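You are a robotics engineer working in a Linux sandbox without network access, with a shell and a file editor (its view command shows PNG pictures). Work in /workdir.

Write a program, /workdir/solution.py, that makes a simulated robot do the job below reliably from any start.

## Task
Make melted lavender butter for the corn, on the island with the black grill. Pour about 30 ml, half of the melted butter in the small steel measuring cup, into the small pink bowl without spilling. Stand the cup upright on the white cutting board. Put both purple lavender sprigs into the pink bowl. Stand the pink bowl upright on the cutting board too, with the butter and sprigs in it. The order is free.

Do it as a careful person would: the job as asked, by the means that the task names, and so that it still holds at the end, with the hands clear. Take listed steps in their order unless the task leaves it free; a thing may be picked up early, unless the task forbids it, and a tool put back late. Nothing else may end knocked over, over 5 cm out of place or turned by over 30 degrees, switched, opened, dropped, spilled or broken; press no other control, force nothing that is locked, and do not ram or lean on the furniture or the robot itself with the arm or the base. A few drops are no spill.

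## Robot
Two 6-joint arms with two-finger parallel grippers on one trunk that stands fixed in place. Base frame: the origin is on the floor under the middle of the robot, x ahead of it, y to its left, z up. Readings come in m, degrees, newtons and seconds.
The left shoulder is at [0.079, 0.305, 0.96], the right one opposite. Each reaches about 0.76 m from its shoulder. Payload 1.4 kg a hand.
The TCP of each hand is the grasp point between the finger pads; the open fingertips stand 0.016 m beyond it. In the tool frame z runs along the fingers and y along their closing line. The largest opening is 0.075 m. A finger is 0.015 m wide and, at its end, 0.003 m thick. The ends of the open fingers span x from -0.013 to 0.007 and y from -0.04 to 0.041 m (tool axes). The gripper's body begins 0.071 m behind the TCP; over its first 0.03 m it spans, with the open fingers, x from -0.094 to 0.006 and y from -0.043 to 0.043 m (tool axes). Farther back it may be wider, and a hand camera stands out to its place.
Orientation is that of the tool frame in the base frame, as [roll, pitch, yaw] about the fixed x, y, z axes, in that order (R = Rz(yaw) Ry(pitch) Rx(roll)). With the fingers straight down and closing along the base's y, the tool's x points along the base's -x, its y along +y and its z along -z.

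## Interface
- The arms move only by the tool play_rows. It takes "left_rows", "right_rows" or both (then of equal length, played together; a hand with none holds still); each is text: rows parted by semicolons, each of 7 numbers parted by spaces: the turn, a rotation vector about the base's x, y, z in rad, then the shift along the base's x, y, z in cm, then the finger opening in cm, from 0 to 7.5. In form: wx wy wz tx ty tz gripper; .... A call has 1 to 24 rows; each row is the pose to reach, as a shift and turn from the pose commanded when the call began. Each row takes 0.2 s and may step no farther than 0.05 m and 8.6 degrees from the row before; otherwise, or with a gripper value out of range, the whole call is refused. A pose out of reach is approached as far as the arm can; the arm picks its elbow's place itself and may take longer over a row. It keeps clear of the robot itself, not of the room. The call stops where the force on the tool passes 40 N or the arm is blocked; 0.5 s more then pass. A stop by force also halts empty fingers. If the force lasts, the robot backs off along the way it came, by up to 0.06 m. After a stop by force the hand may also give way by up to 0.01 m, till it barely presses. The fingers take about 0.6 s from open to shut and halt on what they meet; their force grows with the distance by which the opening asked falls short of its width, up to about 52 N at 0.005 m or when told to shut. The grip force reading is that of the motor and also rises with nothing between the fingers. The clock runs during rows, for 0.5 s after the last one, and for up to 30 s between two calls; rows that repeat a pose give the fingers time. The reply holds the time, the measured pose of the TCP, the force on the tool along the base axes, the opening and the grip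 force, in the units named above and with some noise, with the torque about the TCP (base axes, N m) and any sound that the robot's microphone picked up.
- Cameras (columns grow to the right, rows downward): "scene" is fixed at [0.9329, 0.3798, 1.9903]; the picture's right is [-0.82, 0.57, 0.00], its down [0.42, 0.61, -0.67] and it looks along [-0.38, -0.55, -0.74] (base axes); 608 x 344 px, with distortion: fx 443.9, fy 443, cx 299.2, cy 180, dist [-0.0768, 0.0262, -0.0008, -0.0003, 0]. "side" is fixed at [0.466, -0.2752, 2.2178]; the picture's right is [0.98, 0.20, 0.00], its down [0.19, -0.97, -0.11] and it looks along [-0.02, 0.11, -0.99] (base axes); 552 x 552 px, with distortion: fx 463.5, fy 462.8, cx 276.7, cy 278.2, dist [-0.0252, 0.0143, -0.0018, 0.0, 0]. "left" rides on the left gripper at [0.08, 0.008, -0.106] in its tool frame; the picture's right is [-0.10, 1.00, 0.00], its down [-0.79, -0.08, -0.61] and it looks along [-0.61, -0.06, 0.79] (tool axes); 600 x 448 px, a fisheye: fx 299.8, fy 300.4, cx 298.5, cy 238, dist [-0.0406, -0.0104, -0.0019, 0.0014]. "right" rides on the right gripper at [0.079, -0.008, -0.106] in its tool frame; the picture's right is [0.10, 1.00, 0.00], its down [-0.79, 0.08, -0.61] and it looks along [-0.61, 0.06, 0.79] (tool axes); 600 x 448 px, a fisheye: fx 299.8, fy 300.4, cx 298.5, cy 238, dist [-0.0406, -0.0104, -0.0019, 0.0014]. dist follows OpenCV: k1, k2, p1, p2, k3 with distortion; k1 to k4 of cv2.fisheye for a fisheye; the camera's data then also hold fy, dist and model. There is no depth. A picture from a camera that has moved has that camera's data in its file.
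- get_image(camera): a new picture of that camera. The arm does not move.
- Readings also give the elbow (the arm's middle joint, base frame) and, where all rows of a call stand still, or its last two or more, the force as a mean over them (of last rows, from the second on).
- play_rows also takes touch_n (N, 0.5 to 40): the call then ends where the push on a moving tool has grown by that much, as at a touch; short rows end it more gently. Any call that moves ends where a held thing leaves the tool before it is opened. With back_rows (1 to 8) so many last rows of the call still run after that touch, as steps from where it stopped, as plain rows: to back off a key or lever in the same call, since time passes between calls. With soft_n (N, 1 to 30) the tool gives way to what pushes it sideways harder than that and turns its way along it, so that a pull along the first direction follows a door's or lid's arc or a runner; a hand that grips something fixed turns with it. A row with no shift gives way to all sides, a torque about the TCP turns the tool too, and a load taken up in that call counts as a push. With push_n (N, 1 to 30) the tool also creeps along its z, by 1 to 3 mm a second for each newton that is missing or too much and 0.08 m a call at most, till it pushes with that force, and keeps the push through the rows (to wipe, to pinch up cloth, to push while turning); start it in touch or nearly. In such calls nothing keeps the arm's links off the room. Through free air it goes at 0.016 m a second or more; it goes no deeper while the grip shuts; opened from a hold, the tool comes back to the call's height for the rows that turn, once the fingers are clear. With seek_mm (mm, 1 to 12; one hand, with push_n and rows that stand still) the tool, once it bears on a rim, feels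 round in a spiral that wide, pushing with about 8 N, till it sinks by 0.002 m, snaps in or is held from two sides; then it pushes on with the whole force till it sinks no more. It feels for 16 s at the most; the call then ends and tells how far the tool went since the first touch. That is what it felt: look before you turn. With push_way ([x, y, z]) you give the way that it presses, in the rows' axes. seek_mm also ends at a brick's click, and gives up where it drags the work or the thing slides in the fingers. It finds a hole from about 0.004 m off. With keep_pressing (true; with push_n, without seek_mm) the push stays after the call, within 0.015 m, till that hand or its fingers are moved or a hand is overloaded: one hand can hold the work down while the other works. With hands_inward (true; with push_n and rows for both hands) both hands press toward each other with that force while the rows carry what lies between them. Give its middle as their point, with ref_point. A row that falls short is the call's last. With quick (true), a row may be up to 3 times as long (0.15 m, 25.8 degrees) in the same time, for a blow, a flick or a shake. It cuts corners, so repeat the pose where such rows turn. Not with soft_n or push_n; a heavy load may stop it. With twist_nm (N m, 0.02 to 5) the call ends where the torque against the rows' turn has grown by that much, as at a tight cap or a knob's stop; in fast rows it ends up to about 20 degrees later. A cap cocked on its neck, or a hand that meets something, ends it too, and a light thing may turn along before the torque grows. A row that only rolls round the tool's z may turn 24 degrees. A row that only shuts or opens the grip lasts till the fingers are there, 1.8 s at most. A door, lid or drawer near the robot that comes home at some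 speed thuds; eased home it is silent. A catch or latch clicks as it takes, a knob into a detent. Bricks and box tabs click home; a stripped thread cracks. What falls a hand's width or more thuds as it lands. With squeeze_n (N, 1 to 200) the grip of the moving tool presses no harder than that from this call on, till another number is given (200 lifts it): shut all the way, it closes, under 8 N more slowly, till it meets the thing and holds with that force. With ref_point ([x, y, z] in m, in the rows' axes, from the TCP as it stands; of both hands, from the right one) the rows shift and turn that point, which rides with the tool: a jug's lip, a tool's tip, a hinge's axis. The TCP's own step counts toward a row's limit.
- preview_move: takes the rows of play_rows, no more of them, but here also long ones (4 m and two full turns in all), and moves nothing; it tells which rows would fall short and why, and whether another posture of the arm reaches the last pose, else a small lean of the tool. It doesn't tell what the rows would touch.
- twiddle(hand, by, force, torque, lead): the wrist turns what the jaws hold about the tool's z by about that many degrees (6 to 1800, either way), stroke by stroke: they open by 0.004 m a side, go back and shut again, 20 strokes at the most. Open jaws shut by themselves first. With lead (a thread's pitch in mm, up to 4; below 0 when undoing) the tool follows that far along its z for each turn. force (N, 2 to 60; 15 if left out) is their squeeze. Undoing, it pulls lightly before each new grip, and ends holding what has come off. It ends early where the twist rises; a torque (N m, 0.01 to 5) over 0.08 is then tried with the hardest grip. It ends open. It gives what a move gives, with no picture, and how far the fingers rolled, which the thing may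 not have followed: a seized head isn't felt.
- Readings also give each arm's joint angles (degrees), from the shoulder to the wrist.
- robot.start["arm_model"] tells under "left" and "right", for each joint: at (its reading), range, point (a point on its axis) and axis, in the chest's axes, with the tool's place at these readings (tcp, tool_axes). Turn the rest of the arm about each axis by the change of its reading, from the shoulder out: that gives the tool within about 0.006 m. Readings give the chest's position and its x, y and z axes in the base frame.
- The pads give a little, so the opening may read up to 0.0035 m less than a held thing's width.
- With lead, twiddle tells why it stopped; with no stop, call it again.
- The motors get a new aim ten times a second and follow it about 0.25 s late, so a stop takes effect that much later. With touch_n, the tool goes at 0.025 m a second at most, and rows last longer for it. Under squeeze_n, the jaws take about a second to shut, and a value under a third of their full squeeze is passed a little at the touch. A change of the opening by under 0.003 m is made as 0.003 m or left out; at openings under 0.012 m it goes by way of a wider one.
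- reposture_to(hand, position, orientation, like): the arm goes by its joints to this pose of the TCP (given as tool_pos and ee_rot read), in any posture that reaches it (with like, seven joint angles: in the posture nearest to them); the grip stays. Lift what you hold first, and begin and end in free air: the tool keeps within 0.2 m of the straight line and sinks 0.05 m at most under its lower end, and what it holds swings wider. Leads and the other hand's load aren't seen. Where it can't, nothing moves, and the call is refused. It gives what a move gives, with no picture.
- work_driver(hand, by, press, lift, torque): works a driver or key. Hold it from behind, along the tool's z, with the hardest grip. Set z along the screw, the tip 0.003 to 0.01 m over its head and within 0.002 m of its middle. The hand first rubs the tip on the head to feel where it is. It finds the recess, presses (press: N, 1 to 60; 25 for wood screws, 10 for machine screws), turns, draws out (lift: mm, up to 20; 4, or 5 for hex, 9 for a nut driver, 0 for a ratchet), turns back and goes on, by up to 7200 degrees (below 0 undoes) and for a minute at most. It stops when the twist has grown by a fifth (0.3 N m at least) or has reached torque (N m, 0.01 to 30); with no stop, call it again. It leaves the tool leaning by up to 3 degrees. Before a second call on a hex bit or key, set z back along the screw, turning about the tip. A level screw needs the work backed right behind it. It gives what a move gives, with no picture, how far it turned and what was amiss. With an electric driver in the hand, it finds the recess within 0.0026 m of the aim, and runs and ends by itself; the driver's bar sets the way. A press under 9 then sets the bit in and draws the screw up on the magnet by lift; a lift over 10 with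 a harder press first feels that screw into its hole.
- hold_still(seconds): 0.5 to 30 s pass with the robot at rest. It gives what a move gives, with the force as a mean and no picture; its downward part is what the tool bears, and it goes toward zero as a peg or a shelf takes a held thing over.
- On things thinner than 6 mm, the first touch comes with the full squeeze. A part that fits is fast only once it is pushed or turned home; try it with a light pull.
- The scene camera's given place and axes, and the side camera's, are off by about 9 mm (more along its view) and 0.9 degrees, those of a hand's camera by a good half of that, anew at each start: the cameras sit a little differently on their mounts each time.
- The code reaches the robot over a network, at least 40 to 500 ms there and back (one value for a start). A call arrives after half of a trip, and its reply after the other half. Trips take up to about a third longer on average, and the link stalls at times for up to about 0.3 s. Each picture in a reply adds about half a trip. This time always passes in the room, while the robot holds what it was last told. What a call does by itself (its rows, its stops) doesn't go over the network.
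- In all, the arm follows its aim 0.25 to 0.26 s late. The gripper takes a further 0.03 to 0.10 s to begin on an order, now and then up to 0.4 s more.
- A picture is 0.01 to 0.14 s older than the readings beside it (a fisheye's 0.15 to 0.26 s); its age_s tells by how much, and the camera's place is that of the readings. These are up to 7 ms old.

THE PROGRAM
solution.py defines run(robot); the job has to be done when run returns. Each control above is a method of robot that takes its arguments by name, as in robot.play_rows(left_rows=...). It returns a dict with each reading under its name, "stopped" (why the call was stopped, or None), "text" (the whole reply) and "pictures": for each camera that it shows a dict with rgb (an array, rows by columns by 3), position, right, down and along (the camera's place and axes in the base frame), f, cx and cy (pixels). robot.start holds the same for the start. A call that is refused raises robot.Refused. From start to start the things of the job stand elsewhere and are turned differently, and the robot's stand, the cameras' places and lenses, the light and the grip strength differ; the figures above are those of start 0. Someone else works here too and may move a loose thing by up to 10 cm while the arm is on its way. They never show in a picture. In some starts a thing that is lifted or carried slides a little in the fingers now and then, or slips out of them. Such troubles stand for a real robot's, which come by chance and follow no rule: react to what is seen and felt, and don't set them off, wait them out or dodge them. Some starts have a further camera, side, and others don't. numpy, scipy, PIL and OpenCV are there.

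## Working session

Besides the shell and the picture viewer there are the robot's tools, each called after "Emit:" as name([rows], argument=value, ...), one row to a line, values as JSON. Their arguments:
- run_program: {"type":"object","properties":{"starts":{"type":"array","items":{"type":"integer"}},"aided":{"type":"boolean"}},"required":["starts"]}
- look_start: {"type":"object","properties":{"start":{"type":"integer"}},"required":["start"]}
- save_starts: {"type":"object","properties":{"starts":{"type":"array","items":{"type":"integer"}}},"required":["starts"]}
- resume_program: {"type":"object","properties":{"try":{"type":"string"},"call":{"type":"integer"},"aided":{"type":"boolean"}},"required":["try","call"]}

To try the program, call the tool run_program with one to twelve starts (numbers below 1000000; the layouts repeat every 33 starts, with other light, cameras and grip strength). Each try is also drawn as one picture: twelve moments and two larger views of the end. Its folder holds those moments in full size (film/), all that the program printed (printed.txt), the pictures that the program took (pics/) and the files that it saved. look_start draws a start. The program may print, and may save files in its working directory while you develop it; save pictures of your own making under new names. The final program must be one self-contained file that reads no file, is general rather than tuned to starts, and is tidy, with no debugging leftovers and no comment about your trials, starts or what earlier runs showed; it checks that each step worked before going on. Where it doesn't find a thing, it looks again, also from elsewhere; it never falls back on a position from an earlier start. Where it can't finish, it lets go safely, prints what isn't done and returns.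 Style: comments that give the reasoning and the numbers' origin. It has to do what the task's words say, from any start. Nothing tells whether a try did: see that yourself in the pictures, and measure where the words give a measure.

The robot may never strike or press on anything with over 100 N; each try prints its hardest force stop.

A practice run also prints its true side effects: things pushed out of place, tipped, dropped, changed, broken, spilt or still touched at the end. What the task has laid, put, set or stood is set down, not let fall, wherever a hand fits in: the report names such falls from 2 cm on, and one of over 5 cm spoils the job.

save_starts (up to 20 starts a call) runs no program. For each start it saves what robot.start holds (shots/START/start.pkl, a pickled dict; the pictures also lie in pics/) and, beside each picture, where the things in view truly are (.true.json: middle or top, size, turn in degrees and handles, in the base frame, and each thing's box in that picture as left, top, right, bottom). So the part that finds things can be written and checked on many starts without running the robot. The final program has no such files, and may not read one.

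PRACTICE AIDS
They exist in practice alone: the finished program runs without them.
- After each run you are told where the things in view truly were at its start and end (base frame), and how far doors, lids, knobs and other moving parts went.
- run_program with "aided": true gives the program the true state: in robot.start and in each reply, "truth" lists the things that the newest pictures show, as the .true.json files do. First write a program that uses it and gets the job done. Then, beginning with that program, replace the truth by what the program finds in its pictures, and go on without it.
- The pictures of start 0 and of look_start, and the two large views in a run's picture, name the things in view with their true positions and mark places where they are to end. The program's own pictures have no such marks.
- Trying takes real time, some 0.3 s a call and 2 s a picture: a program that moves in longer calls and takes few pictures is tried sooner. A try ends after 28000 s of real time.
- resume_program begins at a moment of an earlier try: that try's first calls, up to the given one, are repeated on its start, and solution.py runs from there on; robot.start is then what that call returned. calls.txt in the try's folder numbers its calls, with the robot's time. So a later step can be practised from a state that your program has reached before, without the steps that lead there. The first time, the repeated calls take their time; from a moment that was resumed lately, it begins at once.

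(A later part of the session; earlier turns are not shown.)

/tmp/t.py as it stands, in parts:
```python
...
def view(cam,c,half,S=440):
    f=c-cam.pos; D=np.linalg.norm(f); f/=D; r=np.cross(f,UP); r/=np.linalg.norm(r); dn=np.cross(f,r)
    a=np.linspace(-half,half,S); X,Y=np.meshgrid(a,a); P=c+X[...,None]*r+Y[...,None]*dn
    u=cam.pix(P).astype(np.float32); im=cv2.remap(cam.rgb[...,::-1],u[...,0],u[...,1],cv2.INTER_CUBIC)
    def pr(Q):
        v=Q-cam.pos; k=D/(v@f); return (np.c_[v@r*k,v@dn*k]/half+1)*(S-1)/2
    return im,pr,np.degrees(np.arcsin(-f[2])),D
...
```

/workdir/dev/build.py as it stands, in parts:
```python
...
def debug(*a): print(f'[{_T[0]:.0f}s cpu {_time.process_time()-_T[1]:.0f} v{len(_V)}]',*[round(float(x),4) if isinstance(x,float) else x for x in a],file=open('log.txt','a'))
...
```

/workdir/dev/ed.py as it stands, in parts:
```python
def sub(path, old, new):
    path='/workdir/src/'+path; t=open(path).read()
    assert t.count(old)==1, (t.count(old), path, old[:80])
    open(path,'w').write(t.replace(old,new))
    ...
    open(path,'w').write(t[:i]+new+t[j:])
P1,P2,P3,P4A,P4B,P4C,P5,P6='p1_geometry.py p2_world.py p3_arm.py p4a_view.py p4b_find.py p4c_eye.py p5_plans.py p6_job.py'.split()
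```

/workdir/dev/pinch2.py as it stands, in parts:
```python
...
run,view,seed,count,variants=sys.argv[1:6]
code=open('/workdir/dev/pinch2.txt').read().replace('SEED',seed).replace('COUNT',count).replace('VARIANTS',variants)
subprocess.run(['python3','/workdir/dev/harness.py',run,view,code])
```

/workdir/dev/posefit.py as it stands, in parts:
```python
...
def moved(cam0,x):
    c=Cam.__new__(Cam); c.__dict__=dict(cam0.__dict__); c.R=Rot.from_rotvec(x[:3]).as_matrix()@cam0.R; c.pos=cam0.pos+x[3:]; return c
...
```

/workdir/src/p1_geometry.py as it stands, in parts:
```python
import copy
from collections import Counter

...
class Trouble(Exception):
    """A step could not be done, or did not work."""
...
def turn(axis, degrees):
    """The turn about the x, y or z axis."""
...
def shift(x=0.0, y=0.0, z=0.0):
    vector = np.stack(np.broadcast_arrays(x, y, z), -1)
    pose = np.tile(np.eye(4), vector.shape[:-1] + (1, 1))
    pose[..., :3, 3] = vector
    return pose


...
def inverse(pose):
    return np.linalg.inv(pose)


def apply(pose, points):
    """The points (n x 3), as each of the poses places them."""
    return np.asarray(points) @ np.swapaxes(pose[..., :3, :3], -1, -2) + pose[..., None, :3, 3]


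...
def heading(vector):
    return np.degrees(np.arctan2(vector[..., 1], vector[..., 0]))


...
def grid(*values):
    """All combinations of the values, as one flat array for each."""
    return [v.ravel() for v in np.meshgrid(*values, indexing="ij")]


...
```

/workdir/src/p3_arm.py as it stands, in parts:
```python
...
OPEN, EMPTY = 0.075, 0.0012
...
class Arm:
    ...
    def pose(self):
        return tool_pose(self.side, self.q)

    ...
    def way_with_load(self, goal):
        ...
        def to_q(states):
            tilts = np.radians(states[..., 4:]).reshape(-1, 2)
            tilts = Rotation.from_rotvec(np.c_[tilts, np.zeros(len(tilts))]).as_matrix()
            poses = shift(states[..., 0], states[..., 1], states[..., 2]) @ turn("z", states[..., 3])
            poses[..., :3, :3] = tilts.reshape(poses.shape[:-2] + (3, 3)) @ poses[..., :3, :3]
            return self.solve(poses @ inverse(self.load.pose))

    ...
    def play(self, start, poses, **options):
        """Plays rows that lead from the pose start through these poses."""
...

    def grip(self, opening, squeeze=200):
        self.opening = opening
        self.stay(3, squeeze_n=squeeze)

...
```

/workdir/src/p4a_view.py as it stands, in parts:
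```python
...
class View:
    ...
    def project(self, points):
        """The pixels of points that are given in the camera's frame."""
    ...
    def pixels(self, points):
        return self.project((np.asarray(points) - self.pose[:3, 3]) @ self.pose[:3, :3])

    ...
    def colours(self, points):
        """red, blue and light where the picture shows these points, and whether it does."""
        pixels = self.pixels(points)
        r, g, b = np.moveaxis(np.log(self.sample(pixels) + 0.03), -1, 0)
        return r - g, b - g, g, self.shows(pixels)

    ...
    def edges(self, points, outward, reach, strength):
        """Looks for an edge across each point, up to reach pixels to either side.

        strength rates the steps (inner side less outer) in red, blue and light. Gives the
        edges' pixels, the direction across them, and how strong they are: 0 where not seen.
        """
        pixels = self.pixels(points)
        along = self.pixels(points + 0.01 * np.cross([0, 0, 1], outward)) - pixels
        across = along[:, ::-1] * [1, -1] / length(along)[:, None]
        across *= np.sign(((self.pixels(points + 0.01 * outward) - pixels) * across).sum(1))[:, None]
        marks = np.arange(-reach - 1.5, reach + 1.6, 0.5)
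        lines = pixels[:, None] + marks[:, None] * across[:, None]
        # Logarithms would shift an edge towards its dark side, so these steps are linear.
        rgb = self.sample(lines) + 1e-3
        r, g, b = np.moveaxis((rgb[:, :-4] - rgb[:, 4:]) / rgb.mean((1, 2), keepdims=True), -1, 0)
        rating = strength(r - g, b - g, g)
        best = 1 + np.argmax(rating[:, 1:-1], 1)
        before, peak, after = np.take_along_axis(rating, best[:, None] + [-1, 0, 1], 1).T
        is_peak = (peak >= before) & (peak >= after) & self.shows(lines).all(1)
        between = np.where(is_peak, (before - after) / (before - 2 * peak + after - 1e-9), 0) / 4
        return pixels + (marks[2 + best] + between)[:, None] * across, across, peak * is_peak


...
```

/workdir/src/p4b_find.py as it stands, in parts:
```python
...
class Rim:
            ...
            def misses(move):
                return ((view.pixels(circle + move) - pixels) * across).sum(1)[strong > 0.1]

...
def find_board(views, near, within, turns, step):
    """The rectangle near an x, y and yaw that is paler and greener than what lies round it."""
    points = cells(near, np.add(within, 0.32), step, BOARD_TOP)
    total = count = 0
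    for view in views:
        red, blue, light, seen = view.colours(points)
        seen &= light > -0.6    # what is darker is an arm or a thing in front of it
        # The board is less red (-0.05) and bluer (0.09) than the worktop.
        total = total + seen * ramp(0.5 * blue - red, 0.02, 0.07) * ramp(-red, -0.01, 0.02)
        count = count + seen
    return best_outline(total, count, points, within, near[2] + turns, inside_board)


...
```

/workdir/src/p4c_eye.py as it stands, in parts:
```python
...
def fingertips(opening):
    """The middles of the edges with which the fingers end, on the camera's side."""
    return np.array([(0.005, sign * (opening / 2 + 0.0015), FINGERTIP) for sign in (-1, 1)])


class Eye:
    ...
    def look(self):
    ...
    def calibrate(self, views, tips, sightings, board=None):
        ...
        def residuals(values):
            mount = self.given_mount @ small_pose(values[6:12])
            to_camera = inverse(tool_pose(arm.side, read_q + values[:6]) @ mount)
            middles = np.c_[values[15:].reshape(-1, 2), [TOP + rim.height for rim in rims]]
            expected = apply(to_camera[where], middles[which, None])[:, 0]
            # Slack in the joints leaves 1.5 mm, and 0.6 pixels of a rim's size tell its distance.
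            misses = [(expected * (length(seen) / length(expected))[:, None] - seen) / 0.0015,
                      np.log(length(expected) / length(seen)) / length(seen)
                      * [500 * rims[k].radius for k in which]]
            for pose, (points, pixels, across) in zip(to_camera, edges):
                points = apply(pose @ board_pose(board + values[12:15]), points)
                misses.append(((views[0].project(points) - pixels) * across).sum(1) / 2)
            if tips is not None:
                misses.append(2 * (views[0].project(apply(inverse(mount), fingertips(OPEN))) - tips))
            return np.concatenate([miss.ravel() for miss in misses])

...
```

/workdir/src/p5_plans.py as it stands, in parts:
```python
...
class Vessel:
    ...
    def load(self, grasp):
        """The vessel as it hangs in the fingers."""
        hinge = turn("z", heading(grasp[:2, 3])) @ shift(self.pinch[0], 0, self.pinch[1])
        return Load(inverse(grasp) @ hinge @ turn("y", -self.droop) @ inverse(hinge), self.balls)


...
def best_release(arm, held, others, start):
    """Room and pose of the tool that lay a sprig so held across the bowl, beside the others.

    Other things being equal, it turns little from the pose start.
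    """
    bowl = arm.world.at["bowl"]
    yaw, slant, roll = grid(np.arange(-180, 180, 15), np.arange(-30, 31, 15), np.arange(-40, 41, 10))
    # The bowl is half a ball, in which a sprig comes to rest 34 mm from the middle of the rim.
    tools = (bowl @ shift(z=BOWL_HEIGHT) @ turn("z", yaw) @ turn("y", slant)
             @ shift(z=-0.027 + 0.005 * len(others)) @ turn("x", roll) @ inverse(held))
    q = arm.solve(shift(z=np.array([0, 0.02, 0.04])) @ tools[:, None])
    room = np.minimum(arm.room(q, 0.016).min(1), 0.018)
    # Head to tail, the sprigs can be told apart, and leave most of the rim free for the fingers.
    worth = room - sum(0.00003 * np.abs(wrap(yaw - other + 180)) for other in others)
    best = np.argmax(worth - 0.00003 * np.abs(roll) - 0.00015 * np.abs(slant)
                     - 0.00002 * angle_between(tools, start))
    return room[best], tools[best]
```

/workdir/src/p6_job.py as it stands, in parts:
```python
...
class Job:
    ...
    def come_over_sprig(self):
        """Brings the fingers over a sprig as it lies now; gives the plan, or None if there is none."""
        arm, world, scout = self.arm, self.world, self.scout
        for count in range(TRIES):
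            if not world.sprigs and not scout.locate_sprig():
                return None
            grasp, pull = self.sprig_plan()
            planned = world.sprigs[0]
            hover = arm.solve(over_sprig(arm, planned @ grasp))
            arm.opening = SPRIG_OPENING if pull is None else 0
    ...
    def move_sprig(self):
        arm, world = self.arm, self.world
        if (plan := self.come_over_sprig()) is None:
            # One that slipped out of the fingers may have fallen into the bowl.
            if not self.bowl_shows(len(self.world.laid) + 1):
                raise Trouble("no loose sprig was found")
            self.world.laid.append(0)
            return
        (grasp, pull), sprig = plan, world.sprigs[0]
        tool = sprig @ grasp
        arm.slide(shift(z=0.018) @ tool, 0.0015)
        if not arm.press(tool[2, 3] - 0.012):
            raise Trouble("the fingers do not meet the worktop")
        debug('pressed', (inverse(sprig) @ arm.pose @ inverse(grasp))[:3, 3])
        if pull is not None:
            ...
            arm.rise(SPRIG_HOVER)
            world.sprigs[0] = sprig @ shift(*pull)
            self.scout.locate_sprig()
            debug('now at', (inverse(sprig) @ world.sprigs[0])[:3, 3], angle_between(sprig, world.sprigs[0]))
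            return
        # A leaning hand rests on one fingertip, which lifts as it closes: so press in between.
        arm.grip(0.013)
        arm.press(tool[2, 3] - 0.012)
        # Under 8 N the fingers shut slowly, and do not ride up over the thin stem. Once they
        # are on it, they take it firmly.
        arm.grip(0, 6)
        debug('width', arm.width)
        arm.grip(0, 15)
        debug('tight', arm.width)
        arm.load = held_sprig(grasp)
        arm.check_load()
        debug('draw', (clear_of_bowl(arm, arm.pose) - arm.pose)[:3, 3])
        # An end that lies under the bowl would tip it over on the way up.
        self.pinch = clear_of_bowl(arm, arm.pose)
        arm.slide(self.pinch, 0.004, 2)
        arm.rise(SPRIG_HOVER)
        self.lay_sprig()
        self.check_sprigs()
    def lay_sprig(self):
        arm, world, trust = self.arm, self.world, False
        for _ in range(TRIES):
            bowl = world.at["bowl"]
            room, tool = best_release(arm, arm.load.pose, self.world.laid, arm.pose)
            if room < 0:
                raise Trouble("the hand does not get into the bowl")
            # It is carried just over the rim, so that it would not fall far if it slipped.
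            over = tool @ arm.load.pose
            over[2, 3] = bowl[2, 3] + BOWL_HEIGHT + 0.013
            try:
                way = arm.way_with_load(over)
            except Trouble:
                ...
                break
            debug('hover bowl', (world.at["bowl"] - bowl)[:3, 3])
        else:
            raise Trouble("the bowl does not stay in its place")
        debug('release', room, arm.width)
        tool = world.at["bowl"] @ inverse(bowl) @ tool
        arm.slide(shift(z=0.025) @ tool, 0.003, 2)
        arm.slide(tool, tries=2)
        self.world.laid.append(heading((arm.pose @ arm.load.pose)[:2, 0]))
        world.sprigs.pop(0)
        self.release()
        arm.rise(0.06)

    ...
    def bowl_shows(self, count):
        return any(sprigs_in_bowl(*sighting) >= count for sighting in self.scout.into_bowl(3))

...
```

```bash
cd /workdir; cat > /tmp/e1.py <<'E'
import sys; sys.path.insert(0,'/workdir/dev')
from ed import *
sub(P3,'''    def grip(self, opening, squeeze=200):''','''    def ease_off(self):
        """Takes the push off a tool that rests on something, but does not lift it."""
        # The soft joints take up about 10 mm of the command before the tool comes free.
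        resting = self.pose[2, 3]
        for _ in range(4):
            if self.pose[2, 3] < resting + 0.0005:
                self.play(np.eye(4), [shift(z=0.002)])

    def grip(self, opening, squeeze=200):''')
sub(P6,'''        # Under 8 N the fingers shut slowly, and do not ride up over the thin stem. Once they
        # are on it, they take it firmly.
        arm.grip(0, 6)
        debug('width', arm.width)
        arm.grip(0, 15)
        debug('tight', arm.width)
''','''        debug('rest', arm.pose[2, 3], arm.reply[arm.name + "_ft_force"])
        # The full squeeze, which comes under 6 mm, can break a sprig, and it is hardly thicker.
        # So the fingers shut gently: slowly, as they do under 8 N, and not dragging on the top.
        arm.ease_off()
        debug('eased', arm.pose[2, 3], arm.reply[arm.name + "_ft_force"])
        arm.grip(0, 6)
        debug('width', arm.width)
        debug('tight', arm.width)
''')
# long lines
sub(P3,'''            poses = shift(states[..., 0], states[..., 1], states[..., 2]) @ turn("z", states[..., 3])
''','''            x, y, z, yaw = np.moveaxis(states[..., :4], -1, 0)
            poses = shift(x, y, z) @ turn("z", yaw)
''')
sub('p4a_view.py','''        across *= np.sign(((self.pixels(points + 0.01 * outward) - pixels) * across).sum(1))[:, None]
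''','''        away = self.pixels(points + 0.01 * outward) - pixels
        across *= np.sign((away * across).sum(1))[:, None]
''')
sub('p4c_eye.py','''                misses.append(2 * (views[0].project(apply(inverse(mount), fingertips(OPEN))) - tips))
''','''                expected = views[0].project(apply(inverse(mount), fingertips(OPEN)))
                misses.append(2 * (expected - tips))
''')
sub('p5_plans.py','''    yaw, slant, roll = grid(np.arange(-180, 180, 15), np.arange(-30, 31, 15), np.arange(-40, 41, 10))
''','''    yaw, slant, roll = grid(np.arange(-180, 180, 15), np.arange(-30, 31, 15),
                            np.arange(-40, 41, 10))
''')
sub(P6,'''"""Brings the fingers over a sprig as it lies now; gives the plan, or None if there is none."""''','''"""Brings the fingers over a sprig as it lies now; gives the plan, or None for no sprig."""''')
sub(P6,'''            if not self.bowl_shows(len(self.world.laid) + 1):
                raise Trouble("no loose sprig was found")
            self.world.laid.append(0)''','''            if not self.bowl_shows(len(world.laid) + 1):
                raise Trouble("no loose sprig was found")
            world.laid.append(0)''')
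sub(P6,"best_release(arm, arm.load.pose, self.world.laid, arm.pose)","best_release(arm, arm.load.pose, world.laid, arm.pose)")
sub(P6,"        self.world.laid.append(heading(","        world.laid.append(heading(")
sub('p4b_find.py','''        red, blue, light, seen = view.colours(points)
        total, count = total + (seen * np.clip''','''        *_, light, seen = view.colours(points)
        total, count = total + (seen * np.clip''')
sub('p4b_find.py','''    red, blue, light, seen = view.colours(points)
    blue = (blue * seen)''','''    _, blue, light, seen = view.colours(points)
    blue = (blue * seen)''')
sub('p1_geometry.py','''import copy
''','''"""Melted lavender butter: half the butter and both sprigs go into the pink bowl, and cup and
bowl are stood on the cutting board.

The fixed cameras only say roughly where to look. One arm does all the work and measures with
its own camera, which it first calibrates on the two rims, since the joints' readings are off by
degrees. Before each grasp it looks again, as things may have been moved. It pours by small
steps and reads the amount from the pool in the bowl. A step that fails ends with the held thing
set down and a new look round, and is then tried again.
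"""
import copy
''')
E
cat dev/ed.py | head -20; python3 /tmp/e1.py && python3 dev/build.py final && awk 'length>100{print FNR": "length}' solution.py; python3 dev/build.py; python3 -c "import solution"; cp solution.py /tmp/sol_080.py
```

```text
def sub(path, old, new):
    path='/workdir/src/'+path; t=open(path).read()
    assert t.count(old)==1, (t.count(old), path, old[:80])
    open(path,'w').write(t.replace(old,new))
def between(path, a, b, new):
    path='/workdir/src/'+path; t=open(path).read(); assert t.count(a)==1,(t.count(a),a); i=t.index(a); j=t.index(b,i) if b else len(t)
    open(path,'w').write(t[:i]+new+t[j:])
P1,P2,P3,P4A,P4B,P4C,P5,P6='p1_geometry.py p2_world.py p3_arm.py p4a_view.py p4b_find.py p4c_eye.py p5_plans.py p6_job.py'.split()
```

Emit:
run_program(starts=[452,453,454,455,456,457,458,459,460,461,462,463])

```text
start 452: the program ran to its end; ended at 408 s after 237 calls; force stops 0; side effects: none; picture: runs/080_start452/film.png
truly, at the start (base frame, m): measuring cup middle [0.437, -0.209, 0.946], turned -71.0 degrees; small bowl middle [0.484, 0.008, 0.957], turned 90.0 degrees; cutting board top [0.716, -0.202, 0.924], turned 90.0 degrees; lavender sprig middle [0.387, 0.104, 0.924], turned -178.0 degrees; pink bowl top [0.484, 0.008, 0.927], turned 90.0 degrees; lavender sprig middle [0.334, 0.023, 0.924], turned -170.0 degrees; dish towel middle [0.449, -0.504, 0.938], its own corners [[0.524, -0.467, 0.934], [0.523, -0.538, 0.927], [0.542, -0.537, 0.939], [0.554, -0.49, 0.926]], 20% lying open; corn cob middle [0.428, 0.298, 1.077], turned -90.0 degrees; jar cap middle [0.525, -0.409, 1.032], turned 117.0 degrees; lavender jar middle [0.525, -0.409, 0.976], turned 117.0 degrees; corn cob middle [0.504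, 0.326, 1.076], turned 90.0 degrees; grill plate middle [0.542, 0.328, 1.048], turned 90.0 degrees; electric grill middle [0.542, 0.328, 0.98], turned 90.0 degrees; electric grill cord middle [0.449, 0.734, 0.93]; chicken thigh middle [0.603, 0.418, 1.066]; teaspoon middle [0.325, -0.133, 0.928], turned -83.0 degrees
truly, at the end (base frame, m): measuring cup middle [0.688, -0.401, 0.95], turned -27.0 degrees; small bowl middle [0.666, -0.225, 0.961], turned 43.0 degrees; cutting board top [0.716, -0.202, 0.924], turned 90.0 degrees; lavender sprig middle [0.666, -0.217, 0.968], turned -107.0 degrees; pink bowl top [0.666, -0.225, 0.931], turned 43.0 degrees; lavender sprig middle [0.672, -0.221, 0.965], turned 127.0 degrees; jar cap middle [0.525, -0.409, 1.032], turned 117.0 degrees; lavender jar middle [0.525, -0.409, 0.976], turned 117.0 degrees; cutting board middle [0.716, -0.202, 0.922], turned 89.0 degrees; large mug middle [0.626, -0.56, 0.982], turned -54.0 degrees; dish towel middle [0.449, -0.504, 0.938], its own corners [[0.524, -0.467, 0.934], [0.523, -0.538, 0.927], [0.542, -0.537, 0.939], [0.554, -0.49, 0.926]], 20% lying open; teaspoon middle [0.325, -0.133, 0.928], turned -83.0 degrees; rubber spatula middle [1.021, -0.25, 0.924], turned -180.0 degrees; corn cob middle [0.428, 0.298, 1.077], turned -90.0 degrees
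Could not pour the butter yet: the arm was stopped: stopped in row 10 (right hand): the held thing left the tool; the commanded pose is now the measured one.

start 453: the program ran to its end; ended at 409 s after 198 calls; force stops 0; side effects: none; picture: runs/080_start453/film.png
truly, at the start (base frame, m): measuring cup middle [0.504, -0.39, 0.946], turned -75.0 degrees; small bowl middle [0.484, -0.192, 0.957], turned 90.0 degrees; cutting board top [0.716, -0.402, 0.924], turned 90.0 degrees; lavender sprig middle [0.339, -0.113, 0.924], turned 4.0 degrees; pink bowl top [0.484, -0.192, 0.927], turned 90.0 degrees; lavender sprig middle [0.336, -0.157, 0.924], turned 3.0 degrees; teaspoon middle [0.325, -0.333, 0.928], turned -83.0 degrees; electric grill cord middle [0.449, 0.534, 0.93]; corn cob middle [0.428, 0.098, 1.077], turned -90.0 degrees; jar cap middle [0.525, -0.609, 1.032], turned 117.0 degrees; lavender jar middle [0.525, -0.609, 0.976], turned 117.0 degrees; dish towel middle [0.449, -0.704, 0.938], its own corners [[0.524, -0.667, 0.934], [0.523, -0.738, 0.927], [0.542, -0.737, 0.939], [0.554, -0.69, 0.926]], 20% lying open; corn cob middle [0.504, 0.126, 1.076], turned 90.0 degrees; chicken thigh middle [0.603, 0.218, 1.066]; grill plate middle [0.542, 0.128, 1.048], turned 90.0 degrees; electric grill plug middle [0.4, 0.733, 1.015], turned 0.0 degrees
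truly, at the end (base frame, m): measuring cup middle [0.658, -0.467, 0.95], turned -51.0 degrees; small bowl middle [0.669, -0.284, 0.961], turned 108.0 degrees; cutting board top [0.716, -0.402, 0.924], turned 90.0 degrees; lavender sprig middle [0.65, -0.289, 0.969], turned 61.0 degrees; pink bowl top [0.669, -0.284, 0.931], turned 108.0 degrees; lavender sprig middle [0.666, -0.281, 0.962], turned 31.0 degrees; electric grill cord middle [0.449, 0.534, 0.93]; chicken drumstick middle [0.579, 0.046, 1.066]; chicken thigh middle [0.652, 0.041, 1.065]; cutting board middle [0.716, -0.402, 0.922], turned 89.0 degrees; corn cob middle [0.428, 0.098, 1.077], turned -90.0 degrees; corn cob middle [0.504, 0.126, 1.076], turned 90.0 degrees; grill plate middle [0.542, 0.128, 1.048], turned 90.0 degrees; teaspoon middle [0.325, -0.333, 0.928], turned -83.0 degrees; chicken thigh middle [0.603, 0.218, 1.066]; chicken drumstick middle [0.659, 0.152, 1.066]

start 454: the program ran to its end; ended at 395 s after 207 calls; force stops 0; side effects: none; picture: runs/080_start454/film.png
truly, at the start (base frame, m): measuring cup middle [0.434, -0.393, 0.946], turned 92.0 degrees; small bowl middle [0.484, -0.192, 0.957], turned 90.0 degrees; cutting board top [0.716, -0.402, 0.924], turned 90.0 degrees; lavender sprig middle [0.329, -0.102, 0.924], turned 11.0 degrees; pink bowl top [0.484, -0.192, 0.927], turned 90.0 degrees; lavender sprig middle [0.334, -0.195, 0.924], turned 9.0 degrees; teaspoon middle [0.325, -0.333, 0.928], turned -83.0 degrees; electric grill cord middle [0.449, 0.534, 0.93]; corn cob middle [0.428, 0.098, 1.077], turned -90.0 degrees; jar cap middle [0.525, -0.609, 1.032], turned 117.0 degrees; lavender jar middle [0.525, -0.609, 0.976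], turned 117.0 degrees; corn cob middle [0.504, 0.126, 1.076], turned 90.0 degrees; dish towel middle [0.449, -0.704, 0.938], its own corners [[0.524, -0.667, 0.934], [0.523, -0.738, 0.927], [0.542, -0.737, 0.939], [0.554, -0.69, 0.926]], 20% lying open; chicken thigh middle [0.603, 0.218, 1.066]; grill plate middle [0.542, 0.128, 1.048], turned 90.0 degrees; electric grill plug middle [0.4, 0.733, 1.015], turned 0.0 degrees
truly, at the end (base frame, m): measuring cup middle [0.612, -0.435, 0.95], turned 150.0 degrees; small bowl middle [0.668, -0.31, 0.961], turned 54.0 degrees; cutting board top [0.716, -0.402, 0.924], turned 90.0 degrees; lavender sprig middle [0.666, -0.308, 0.964], turned -23.0 degrees; pink bowl top [0.668, -0.31, 0.931], turned 54.0 degrees; lavender sprig middle [0.654, -0.309, 0.968], turned -53.0 degrees; cutting board middle [0.716, -0.402, 0.922], turned 89.0 degrees; electric grill cord middle [0.449, 0.534, 0.93]; corn cob middle [0.428, 0.098, 1.077], turned -90.0 degrees; chicken thigh middle [0.652, 0.041, 1.065]; corn cob middle [0.504, 0.126, 1.076], turned 90.0 degrees; chicken drumstick middle [0.579, 0.046, 1.066]; chicken thigh middle [0.603, 0.218, 1.066]; jar cap middle [0.525, -0.609, 1.032], turned 117.0 degrees; grill plate middle [0.542, 0.128, 1.048], turned 90.0 degrees; electric grill plug middle [0.4, 0.733, 1.015], turned 0.0 degrees

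start 455: the program ran to its end; ended at 469 s after 235 calls; force stops 0; side effects: none; picture: runs/080_start455/film.png
truly, at the start (base frame, m): measuring cup middle [0.492, -0.152, 0.946], turned -57.0 degrees; small bowl middle [0.534, 0.058, 0.957], turned 90.0 degrees; cutting board top [0.766, -0.152, 0.924], turned 90.0 degrees; lavender sprig middle [0.453, 0.165, 0.924], turned 179.0 degrees; pink bowl top [0.534, 0.058, 0.927], turned 90.0 degrees; lavender sprig middle [0.39, 0.076, 0.924], turned -7.0 degrees; corn cob middle [0.478, 0.348, 1.077], turned -90.0 degrees; corn cob middle [0.554, 0.376, 1.076], turned 90.0 degrees; dish towel middle [0.499, -0.454, 0.938], its own corners [[0.574, -0.417, 0.934], [0.573, -0.488, 0.927], [0.592, -0.487, 0.939], [0.604, -0.44, 0.926]], 20% lying open; grill plate middle [0.592, 0.378, 1.048], turned 90.0 degrees; electric grill middle [0.592, 0.378, 0.98], turned 90.0 degrees; chicken drumstick middle [0.629, 0.296, 1.066]; jar cap middle [0.575, -0.359, 1.032], turned 117.0 degrees; lavender jar middle [0.575, -0.359, 0.976], turned 117.0 degrees; teaspoon middle [0.375, -0.083, 0.928], turned -83.0 degrees; chicken thigh middle [0.653, 0.468, 1.066]
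truly, at the end (base frame, m): measuring cup middle [0.74, -0.329, 0.95], turned -4.0 degrees; small bowl middle [0.698, -0.172, 0.961], turned 73.0 degrees; cutting board top [0.766, -0.152, 0.924], turned 90.0 degrees; lavender sprig middle [0.695, -0.178, 0.963], turned 145.0 degrees; pink bowl top [0.698, -0.172, 0.931], turned 73.0 degrees; lavender sprig middle [0.707, -0.176, 0.964], turned -29.0 degrees; jar cap middle [0.575, -0.359, 1.032], turned 117.0 degrees; lavender jar middle [0.575, -0.359, 0.976], turned 117.0 degrees; cutting board middle [0.766, -0.152, 0.922], turned 89.0 degrees; large mug middle [0.676, -0.51, 0.982], turned -54.0 degrees; dish towel middle [0.499, -0.454, 0.938], its own corners [[0.574, -0.417, 0.934], [0.573, -0.488, 0.927], [0.592, -0.487, 0.939], [0.604, -0.44, 0.926]], 20% lying open; teaspoon middle [0.375, -0.083, 0.928], turned -83.0 degrees; rubber spatula middle [1.071, -0.2, 0.924], turned -180.0 degrees; corn cob middle [0.478, 0.348, 1.077], turned -90.0 degrees

start 456: the program ran to its end; ended at 538 s after 268 calls; force stops 0; side effects: none; picture: runs/080_start456/film.png
truly, at the start (base frame, m): measuring cup middle [0.521, -0.139, 0.946], turned -32.0 degrees; small bowl middle [0.534, 0.058, 0.957], turned 90.0 degrees; cutting board top [0.766, -0.152, 0.924], turned 90.0 degrees; lavender sprig middle [0.443, 0.171, 0.924], turned 0.0 degrees; pink bowl top [0.534, 0.058, 0.927], turned 90.0 degrees; lavender sprig middle [0.397, 0.088, 0.924], turned 40.0 degrees; corn cob middle [0.478, 0.348, 1.077], turned -90.0 degrees; corn cob middle [0.554, 0.376, 1.076], turned 90.0 degrees; dish towel middle [0.499, -0.454, 0.938], its own corners [[0.574, -0.417, 0.934], [0.573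, -0.488, 0.927], [0.592, -0.487, 0.939], [0.604, -0.44, 0.926]], 20% lying open; grill plate middle [0.592, 0.378, 1.048], turned 90.0 degrees; electric grill middle [0.592, 0.378, 0.98], turned 90.0 degrees; chicken drumstick middle [0.629, 0.296, 1.066]; jar cap middle [0.575, -0.359, 1.032], turned 117.0 degrees; lavender jar middle [0.575, -0.359, 0.976], turned 117.0 degrees; teaspoon middle [0.375, -0.083, 0.928], turned -83.0 degrees; chicken thigh middle [0.653, 0.468, 1.066]
truly, at the end (base frame, m): measuring cup middle [0.74, -0.299, 0.95], turned -45.0 degrees; small bowl middle [0.704, -0.153, 0.961], turned 91.0 degrees; cutting board top [0.766, -0.152, 0.924], turned 90.0 degrees; lavender sprig middle [0.698, -0.145, 0.974], turned -26.0 degrees; pink bowl top [0.704, -0.153, 0.931], turned 91.0 degrees; lavender sprig middle [0.697, -0.148, 0.962], turned 53.0 degrees; cutting board middle [0.766, -0.152, 0.922], turned 89.0 degrees; jar cap middle [0.575, -0.359, 1.032], turned 117.0 degrees; lavender jar middle [0.575, -0.359, 0.976], turned 117.0 degrees; teaspoon middle [0.375, -0.083, 0.928], turned -83.0 degrees; large mug middle [0.676, -0.51, 0.982], turned -54.0 degrees; dish towel middle [0.499, -0.454, 0.938], its own corners [[0.574, -0.417, 0.934], [0.573, -0.488, 0.927], [0.592, -0.487, 0.939], [0.604, -0.44, 0.926]], 20% lying open; chicken drumstick middle [0.629, 0.296, 1.066]; chicken thigh middle [0.702, 0.291, 1.065]
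Could not put the sprigs into the bowl yet: the hand does not get at the sprig.
Could not put the sprigs into the bowl yet: the hand does not get at the sprig.

start 457: the program ran to its end; ended at 436 s after 234 calls; force stops 0; side effects: none; picture: runs/080_start457/film.png
truly, at the start (base frame, m): measuring cup middle [0.442, -0.53, 0.946], turned -99.0 degrees; small bowl middle [0.484, -0.242, 0.957], turned 90.0 degrees; cutting board top [0.716, -0.452, 0.924], turned 90.0 degrees; lavender sprig middle [0.326, -0.182, 0.924], turned -172.0 degrees; pink bowl top [0.484, -0.242, 0.927], turned 90.0 degrees; lavender sprig middle [0.363, -0.21, 0.924], turned -180.0 degrees; teaspoon middle [0.325, -0.383, 0.928], turned -83.0 degrees; electric grill cord middle [0.449, 0.484, 0.93]; corn cob middle [0.428, 0.048, 1.077], turned -90.0 degrees; corn cob middle [0.504, 0.076, 1.076], turned 90.0 degrees; grill plate middle [0.542, 0.078, 1.048], turned 90.0 degrees; chicken thigh middle [0.603, 0.168, 1.066]; electric grill middle [0.542, 0.078, 0.98], turned 90.0 degrees; jar cap middle [0.525, -0.659, 1.032], turned 117.0 degrees; lavender jar middle [0.525, -0.659, 0.976], turned 117.0 degrees; tongs middle [0.647, 0.385, 0.935], turned -170.0 degrees
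truly, at the end (base frame, m): measuring cup middle [0.621, -0.527, 0.95], turned -159.0 degrees; small bowl middle [0.66, -0.301, 0.961], turned 35.0 degrees; cutting board top [0.716, -0.452, 0.924], turned 90.0 degrees; lavender sprig middle [0.662, -0.311, 0.965], turned 131.0 degrees; pink bowl top [0.66, -0.301, 0.931], turned 35.0 degrees; lavender sprig middle [0.663, -0.299, 0.962], turned -52.0 degrees; electric grill cord middle [0.449, 0.484, 0.93]; cutting board middle [0.716, -0.452, 0.922], turned 89.0 degrees; corn cob middle [0.428, 0.048, 1.077], turned -90.0 degrees; chicken thigh middle [0.652, -0.009, 1.065]; chicken drumstick middle [0.579, -0.004, 1.066]; corn cob middle [0.504, 0.076, 1.076], turned 90.0 degrees; grill plate middle [0.542, 0.078, 1.048], turned 90.0 degrees; chicken thigh middle [0.603, 0.168, 1.066]; electric grill middle [0.542, 0.078, 0.98], turned 90.0 degrees; teaspoon middle [0.325, -0.383, 0.928], turned -83.0 degrees

start 458: the program ran to its end; ended at 507 s after 271 calls; force stops 0; side effects: none; picture: runs/080_start458/film.png
truly, at the start (base frame, m): measuring cup middle [0.496, -0.538, 0.946], turned -77.0 degrees; small bowl middle [0.484, -0.292, 0.957], turned 90.0 degrees; cutting board top [0.716, -0.502, 0.924], turned 90.0 degrees; lavender sprig middle [0.345, -0.222, 0.924], turned 14.0 degrees; pink bowl top [0.484, -0.292, 0.927], turned 90.0 degrees; lavender sprig middle [0.363, -0.26, 0.924], turned -180.0 degrees; teaspoon middle [0.325, -0.433, 0.928], turned -83.0 degrees; electric grill cord middle [0.449, 0.434, 0.93]; corn cob middle [0.428, -0.002, 1.077], turned -90.0 degrees; electric grill plug middle [0.4, 0.633, 1.015], turned 0.0 degrees; corn cob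 middle [0.504, 0.026, 1.076], turned 90.0 degrees; chicken thigh middle [0.603, 0.118, 1.066]; grill plate middle [0.542, 0.028, 1.048], turned 90.0 degrees; tongs middle [0.647, 0.335, 0.935], turned -170.0 degrees; electric grill middle [0.542, 0.028, 0.98], turned 90.0 degrees; jar cap middle [0.525, -0.709, 1.032], turned 117.0 degrees
truly, at the end (base frame, m): measuring cup middle [0.647, -0.608, 0.95], turned -93.0 degrees; small bowl middle [0.656, -0.32, 0.961], turned 97.0 degrees; cutting board top [0.716, -0.502, 0.924], turned 90.0 degrees; lavender sprig middle [0.654, -0.317, 0.964], turned 24.0 degrees; pink bowl top [0.656, -0.32, 0.931], turned 97.0 degrees; lavender sprig middle [0.668, -0.321, 0.963], turned -158.0 degrees; electric grill cord middle [0.449, 0.434, 0.93]; cutting board middle [0.716, -0.502, 0.922], turned 89.0 degrees; corn cob middle [0.428, -0.002, 1.077], turned -90.0 degrees; chicken drumstick middle [0.579, -0.054, 1.066]; chicken thigh middle [0.652, -0.059, 1.065]; electric grill plug middle [0.4, 0.633, 1.015], turned 0.0 degrees; corn cob middle [0.504, 0.026, 1.076], turned 90.0 degrees; chicken thigh middle [0.603, 0.118, 1.066]; teaspoon middle [0.325, -0.433, 0.928], turned -83.0 degrees; jar cap middle [0.525, -0.709, 1.032], turned 117.0 degrees

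start 459: the program ran to its end; ended at 372 s after 217 calls; force stops 0; side effects: none; picture: runs/080_start459/film.png
truly, at the start (base frame, m): measuring cup middle [0.45, -0.481, 0.946], turned 64.0 degrees; small bowl middle [0.484, -0.242, 0.957], turned 90.0 degrees; cutting board top [0.716, -0.452, 0.924], turned 90.0 degrees; lavender sprig middle [0.327, -0.155, 0.924], turned -180.0 degrees; pink bowl top [0.484, -0.242, 0.927], turned 90.0 degrees; lavender sprig middle [0.332, -0.228, 0.924], turned 138.0 degrees; teaspoon middle [0.325, -0.383, 0.928], turned -83.0 degrees; electric grill cord middle [0.449, 0.484, 0.93]; corn cob middle [0.428, 0.048, 1.077], turned -90.0 degrees; corn cob middle [0.504, 0.076, 1.076], turned 90.0 degrees; grill plate middle [0.542, 0.078, 1.048], turned 90.0 degrees; chicken thigh middle [0.603, 0.168, 1.066]; electric grill middle [0.542, 0.078, 0.98], turned 90.0 degrees; jar cap middle [0.525, -0.659, 1.032], turned 117.0 degrees; lavender jar middle [0.525, -0.659, 0.976], turned 117.0 degrees; tongs middle [0.647, 0.385, 0.935], turned -170.0 degrees
truly, at the end (base frame, m): measuring cup middle [0.695, -0.269, 0.95], turned 2.0 degrees; small bowl middle [0.648, -0.42, 0.961], turned 41.0 degrees; cutting board top [0.716, -0.452, 0.924], turned 90.0 degrees; lavender sprig middle [0.652, -0.41, 0.97], turned -152.0 degrees; pink bowl top [0.648, -0.42, 0.931], turned 41.0 degrees; lavender sprig middle [0.648, -0.421, 0.963], turned 91.0 degrees; cutting board middle [0.716, -0.452, 0.922], turned 89.0 degrees; electric grill cord middle [0.449, 0.484, 0.93]; corn cob middle [0.428, 0.048, 1.077], turned -90.0 degrees; jar cap middle [0.525, -0.659, 1.032], turned 117.0 degrees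; corn cob middle [0.504, 0.076, 1.076], turned 90.0 degrees; lavender jar middle [0.525, -0.659, 0.976], turned 117.0 degrees; grill plate middle [0.542, 0.078, 1.048], turned 90.0 degrees; teaspoon middle [0.325, -0.383, 0.928], turned -83.0 degrees; chicken thigh middle [0.603, 0.168, 1.066]; electric grill middle [0.542, 0.078, 0.98], turned 90.0 degrees

start 460: the program ran to its end; ended at 390 s after 201 calls; force stops 0; side effects: none; picture: runs/080_start460/film.png
truly, at the start (base frame, m): measuring cup middle [0.468, -0.285, 0.946], turned -118.0 degrees; small bowl middle [0.483, -0.054, 0.957], turned 4.0 degrees; cutting board top [0.716, -0.302, 0.924], turned 90.0 degrees; lavender sprig middle [0.31, -0.042, 0.924], turned -62.0 degrees; pink bowl top [0.483, -0.054, 0.927], turned 4.0 degrees; lavender sprig middle [0.373, -0.179, 0.924], turned 89.0 degrees; dish towel middle [0.449, -0.604, 0.938], its own corners [[0.524, -0.567, 0.934], [0.523, -0.638, 0.927], [0.542, -0.637, 0.939], [0.554, -0.59, 0.926]], 20% lying open; electric grill cord middle [0.449, 0.634, 0.93]; teaspoon middle [0.325, -0.233, 0.928], turned -83.0 degrees; jar cap middle [0.525, -0.509, 1.032], turned 117.0 degrees; lavender jar middle [0.525, -0.509, 0.976], turned 117.0 degrees; corn cob middle [0.428, 0.198, 1.077], turned -90.0 degrees; corn cob middle [0.504, 0.226, 1.076], turned 90.0 degrees; electric grill plug middle [0.4, 0.833, 1.015], turned 0.0 degrees; grill plate middle [0.542, 0.228, 1.048], turned 90.0 degrees; chicken thigh middle [0.603, 0.318, 1.066]
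truly, at the end (base frame, m): measuring cup middle [0.646, -0.433, 0.95], turned -90.0 degrees; small bowl middle [0.664, -0.234, 0.961], turned -13.0 degrees; cutting board top [0.716, -0.302, 0.924], turned 90.0 degrees; lavender sprig middle [0.67, -0.233, 0.965], turned -118.0 degrees; pink bowl top [0.664, -0.234, 0.931], turned -13.0 degrees; lavender sprig middle [0.656, -0.242, 0.966], turned 64.0 degrees; cutting board middle [0.716, -0.302, 0.922], turned 89.0 degrees; electric grill cord middle [0.449, 0.634, 0.93]; jar cap middle [0.525, -0.509, 1.032], turned 117.0 degrees; corn cob middle [0.428, 0.198, 1.077], turned -90.0 degrees; lavender jar middle [0.525, -0.509, 0.976], turned 117.0 degrees; chicken thigh middle [0.652, 0.141, 1.065]; chicken drumstick middle [0.579, 0.146, 1.066]; corn cob middle [0.504, 0.226, 1.076], turned 90.0 degrees; teaspoon middle [0.325, -0.233, 0.928], turned -83.0 degrees; electric grill plug middle [0.4, 0.833, 1.015], turned 0.0 degrees

start 461: the program ran to its end; ended at 448 s after 242 calls; force stops 0; side effects: none; picture: runs/080_start461/film.png
truly, at the start (base frame, m): measuring cup middle [0.453, 0.426, 0.946], turned -58.0 degrees; small bowl middle [0.484, 0.608, 0.957], turned 90.0 degrees; cutting board top [0.716, 0.398, 0.924], turned 90.0 degrees; lavender sprig middle [0.327, 0.698, 0.924], turned -169.0 degrees; pink bowl top [0.484, 0.608, 0.927], turned 90.0 degrees; lavender sprig middle [0.34, 0.617, 0.924], turned -44.0 degrees; teaspoon middle [0.325, 0.467, 0.928], turned -83.0 degrees; jar cap middle [0.525, 0.191, 1.032], turned 117.0 degrees; lavender jar middle [0.525, 0.191, 0.976], turned 117.0 degrees; dish towel middle [0.449, 0.096, 0.938], its own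 corners [[0.524, 0.133, 0.934], [0.523, 0.062, 0.927], [0.542, 0.063, 0.939], [0.554, 0.11, 0.926]], 20% lying open; large mug middle [0.626, 0.04, 0.982], turned -54.0 degrees
truly, at the end (base frame, m): measuring cup middle [0.66, 0.221, 0.95], turned -132.0 degrees; small bowl middle [0.647, 0.373, 0.961], turned 28.0 degrees; cutting board top [0.716, 0.398, 0.924], turned 90.0 degrees; lavender sprig middle [0.396, 0.73, 0.924], turned -174.0 degrees; pink bowl top [0.647, 0.373, 0.931], turned 28.0 degrees; lavender sprig middle [0.656, 0.376, 0.965], turned -139.0 degrees; jar cap middle [0.525, 0.191, 1.032], turned 117.0 degrees; lavender jar middle [0.525, 0.191, 0.976], turned 117.0 degrees; cutting board middle [0.716, 0.398, 0.922], turned 89.0 degrees; dish towel middle [0.449, 0.096, 0.938], its own corners [[0.524, 0.133, 0.934], [0.523, 0.062, 0.927], [0.542, 0.063, 0.939], [0.554, 0.11, 0.926]], 20% lying open; large mug middle [0.626, 0.04, 0.982], turned -54.0 degrees; teaspoon middle [0.325, 0.467, 0.928], turned -83.0 degrees
truly, parts that move: left island drawer slides from 0 (shut) to 370 (open) mm: 0 at the start, 0 to 0 on the way, 0 at the end
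Could not put the sprigs into the bowl yet: the fingers hold nothing.
Could not put the sprigs into the bowl yet: the hand does not get at the sprig.
Could not put the sprigs into the bowl yet: the hand does not get at the sprig.
Could not put the sprigs into the bowl yet: the hand does not get at the sprig.
Could not put the sprigs into the bowl yet: the hand does not get at the sprig.
Not done: put the sprigs into the bowl.

start 462: the program ran to its end; ended at 379 s after 220 calls; force stops 0; side effects: none; picture: runs/080_start462/film.png
truly, at the start (base frame, m): measuring cup middle [0.478, -0.483, 0.946], turned -86.0 degrees; small bowl middle [0.484, -0.192, 0.957], turned 90.0 degrees; cutting board top [0.716, -0.402, 0.924], turned 90.0 degrees; lavender sprig middle [0.32, -0.194, 0.924], turned 44.0 degrees; pink bowl top [0.484, -0.192, 0.927], turned 90.0 degrees; lavender sprig middle [0.38, -0.239, 0.924], turned -85.0 degrees; teaspoon middle [0.325, -0.333, 0.928], turned -83.0 degrees; electric grill cord middle [0.449, 0.534, 0.93]; corn cob middle [0.428, 0.098, 1.077], turned -90.0 degrees; jar cap middle [0.525, -0.609, 1.032], turned 117.0 degrees; lavender jar middle [0.525, -0.609, 0.976], turned 117.0 degrees; dish towel middle [0.449, -0.704, 0.938], its own corners [[0.524, -0.667, 0.934], [0.523, -0.738, 0.927], [0.542, -0.737, 0.939], [0.554, -0.69, 0.926]], 20% lying open; corn cob middle [0.504, 0.126, 1.076], turned 90.0 degrees; chicken thigh middle [0.603, 0.218, 1.066]; grill plate middle [0.542, 0.128, 1.048], turned 90.0 degrees; electric grill plug middle [0.4, 0.733, 1.015], turned 0.0 degrees
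truly, at the end (base frame, m): measuring cup middle [0.628, -0.5, 0.95], turned -94.0 degrees; small bowl middle [0.66, -0.312, 0.961], turned 84.0 degrees; cutting board top [0.716, -0.402, 0.924], turned 90.0 degrees; lavender sprig middle [0.654, -0.317, 0.964], turned 32.0 degrees; pink bowl top [0.66, -0.312, 0.931], turned 84.0 degrees; lavender sprig middle [0.66, -0.306, 0.968], turned -90.0 degrees; electric grill cord middle [0.449, 0.534, 0.93]; cutting board middle [0.716, -0.402, 0.922], turned 89.0 degrees; corn cob middle [0.428, 0.098, 1.077], turned -90.0 degrees; chicken drumstick middle [0.579, 0.046, 1.066]; chicken thigh middle [0.652, 0.041, 1.065]; teaspoon middle [0.325, -0.333, 0.928], turned -83.0 degrees; corn cob middle [0.504, 0.126, 1.076], turned 90.0 degrees; chicken thigh middle [0.603, 0.218, 1.066]; grill plate middle [0.542, 0.128, 1.048], turned 90.0 degrees; jar cap middle [0.525, -0.609, 1.032], turned 117.0 degrees

start 463: the program ran to its end; ended at 363 s after 210 calls; force stops 0; side effects: none; picture: runs/080_start463/film.png
truly, at the start (base frame, m): measuring cup middle [0.453, -0.402, 0.946], turned -159.0 degrees; small bowl middle [0.484, -0.092, 0.957], turned 90.0 degrees; cutting board top [0.716, -0.302, 0.924], turned 90.0 degrees; lavender sprig middle [0.324, -0.119, 0.924], turned -18.0 degrees; pink bowl top [0.484, -0.092, 0.927], turned 90.0 degrees; lavender sprig middle [0.384, -0.088, 0.924], turned -80.0 degrees; dish towel middle [0.449, -0.604, 0.938], its own corners [[0.524, -0.567, 0.934], [0.523, -0.638, 0.927], [0.542, -0.637, 0.939], [0.554, -0.59, 0.926]], 20% lying open; teaspoon middle [0.325, -0.233, 0.928], turned -83.0 degrees; jar cap middle [0.525, -0.509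, 1.032], turned 117.0 degrees; electric grill cord middle [0.449, 0.634, 0.93]; lavender jar middle [0.525, -0.509, 0.976], turned 117.0 degrees; corn cob middle [0.428, 0.198, 1.077], turned -90.0 degrees; corn cob middle [0.504, 0.226, 1.076], turned 90.0 degrees; grill plate middle [0.542, 0.228, 1.048], turned 90.0 degrees; chicken thigh middle [0.603, 0.318, 1.066]; electric grill plug middle [0.4, 0.833, 1.015], turned 0.0 degrees
truly, at the end (base frame, m): measuring cup middle [0.633, -0.433, 0.95], turned -107.0 degrees; small bowl middle [0.656, -0.24, 0.961], turned 54.0 degrees; cutting board top [0.716, -0.302, 0.924], turned 90.0 degrees; lavender sprig middle [0.664, -0.243, 0.965], turned -37.0 degrees; pink bowl top [0.656, -0.24, 0.931], turned 54.0 degrees; lavender sprig middle [0.654, -0.228, 0.967], turned -122.0 degrees; cutting board middle [0.716, -0.302, 0.922], turned 89.0 degrees; electric grill cord middle [0.449, 0.634, 0.93]; corn cob middle [0.428, 0.198, 1.077], turned -90.0 degrees; jar cap middle [0.525, -0.509, 1.032], turned 117.0 degrees; lavender jar middle [0.525, -0.509, 0.976], turned 117.0 degrees; chicken thigh middle [0.652, 0.141, 1.065]; chicken drumstick middle [0.579, 0.146, 1.066]; corn cob middle [0.504, 0.226, 1.076], turned 90.0 degrees; teaspoon middle [0.325, -0.233, 0.928], turned -83.0 degrees; grill plate middle [0.542, 0.228, 1.048], turned 90.0 degrees
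```

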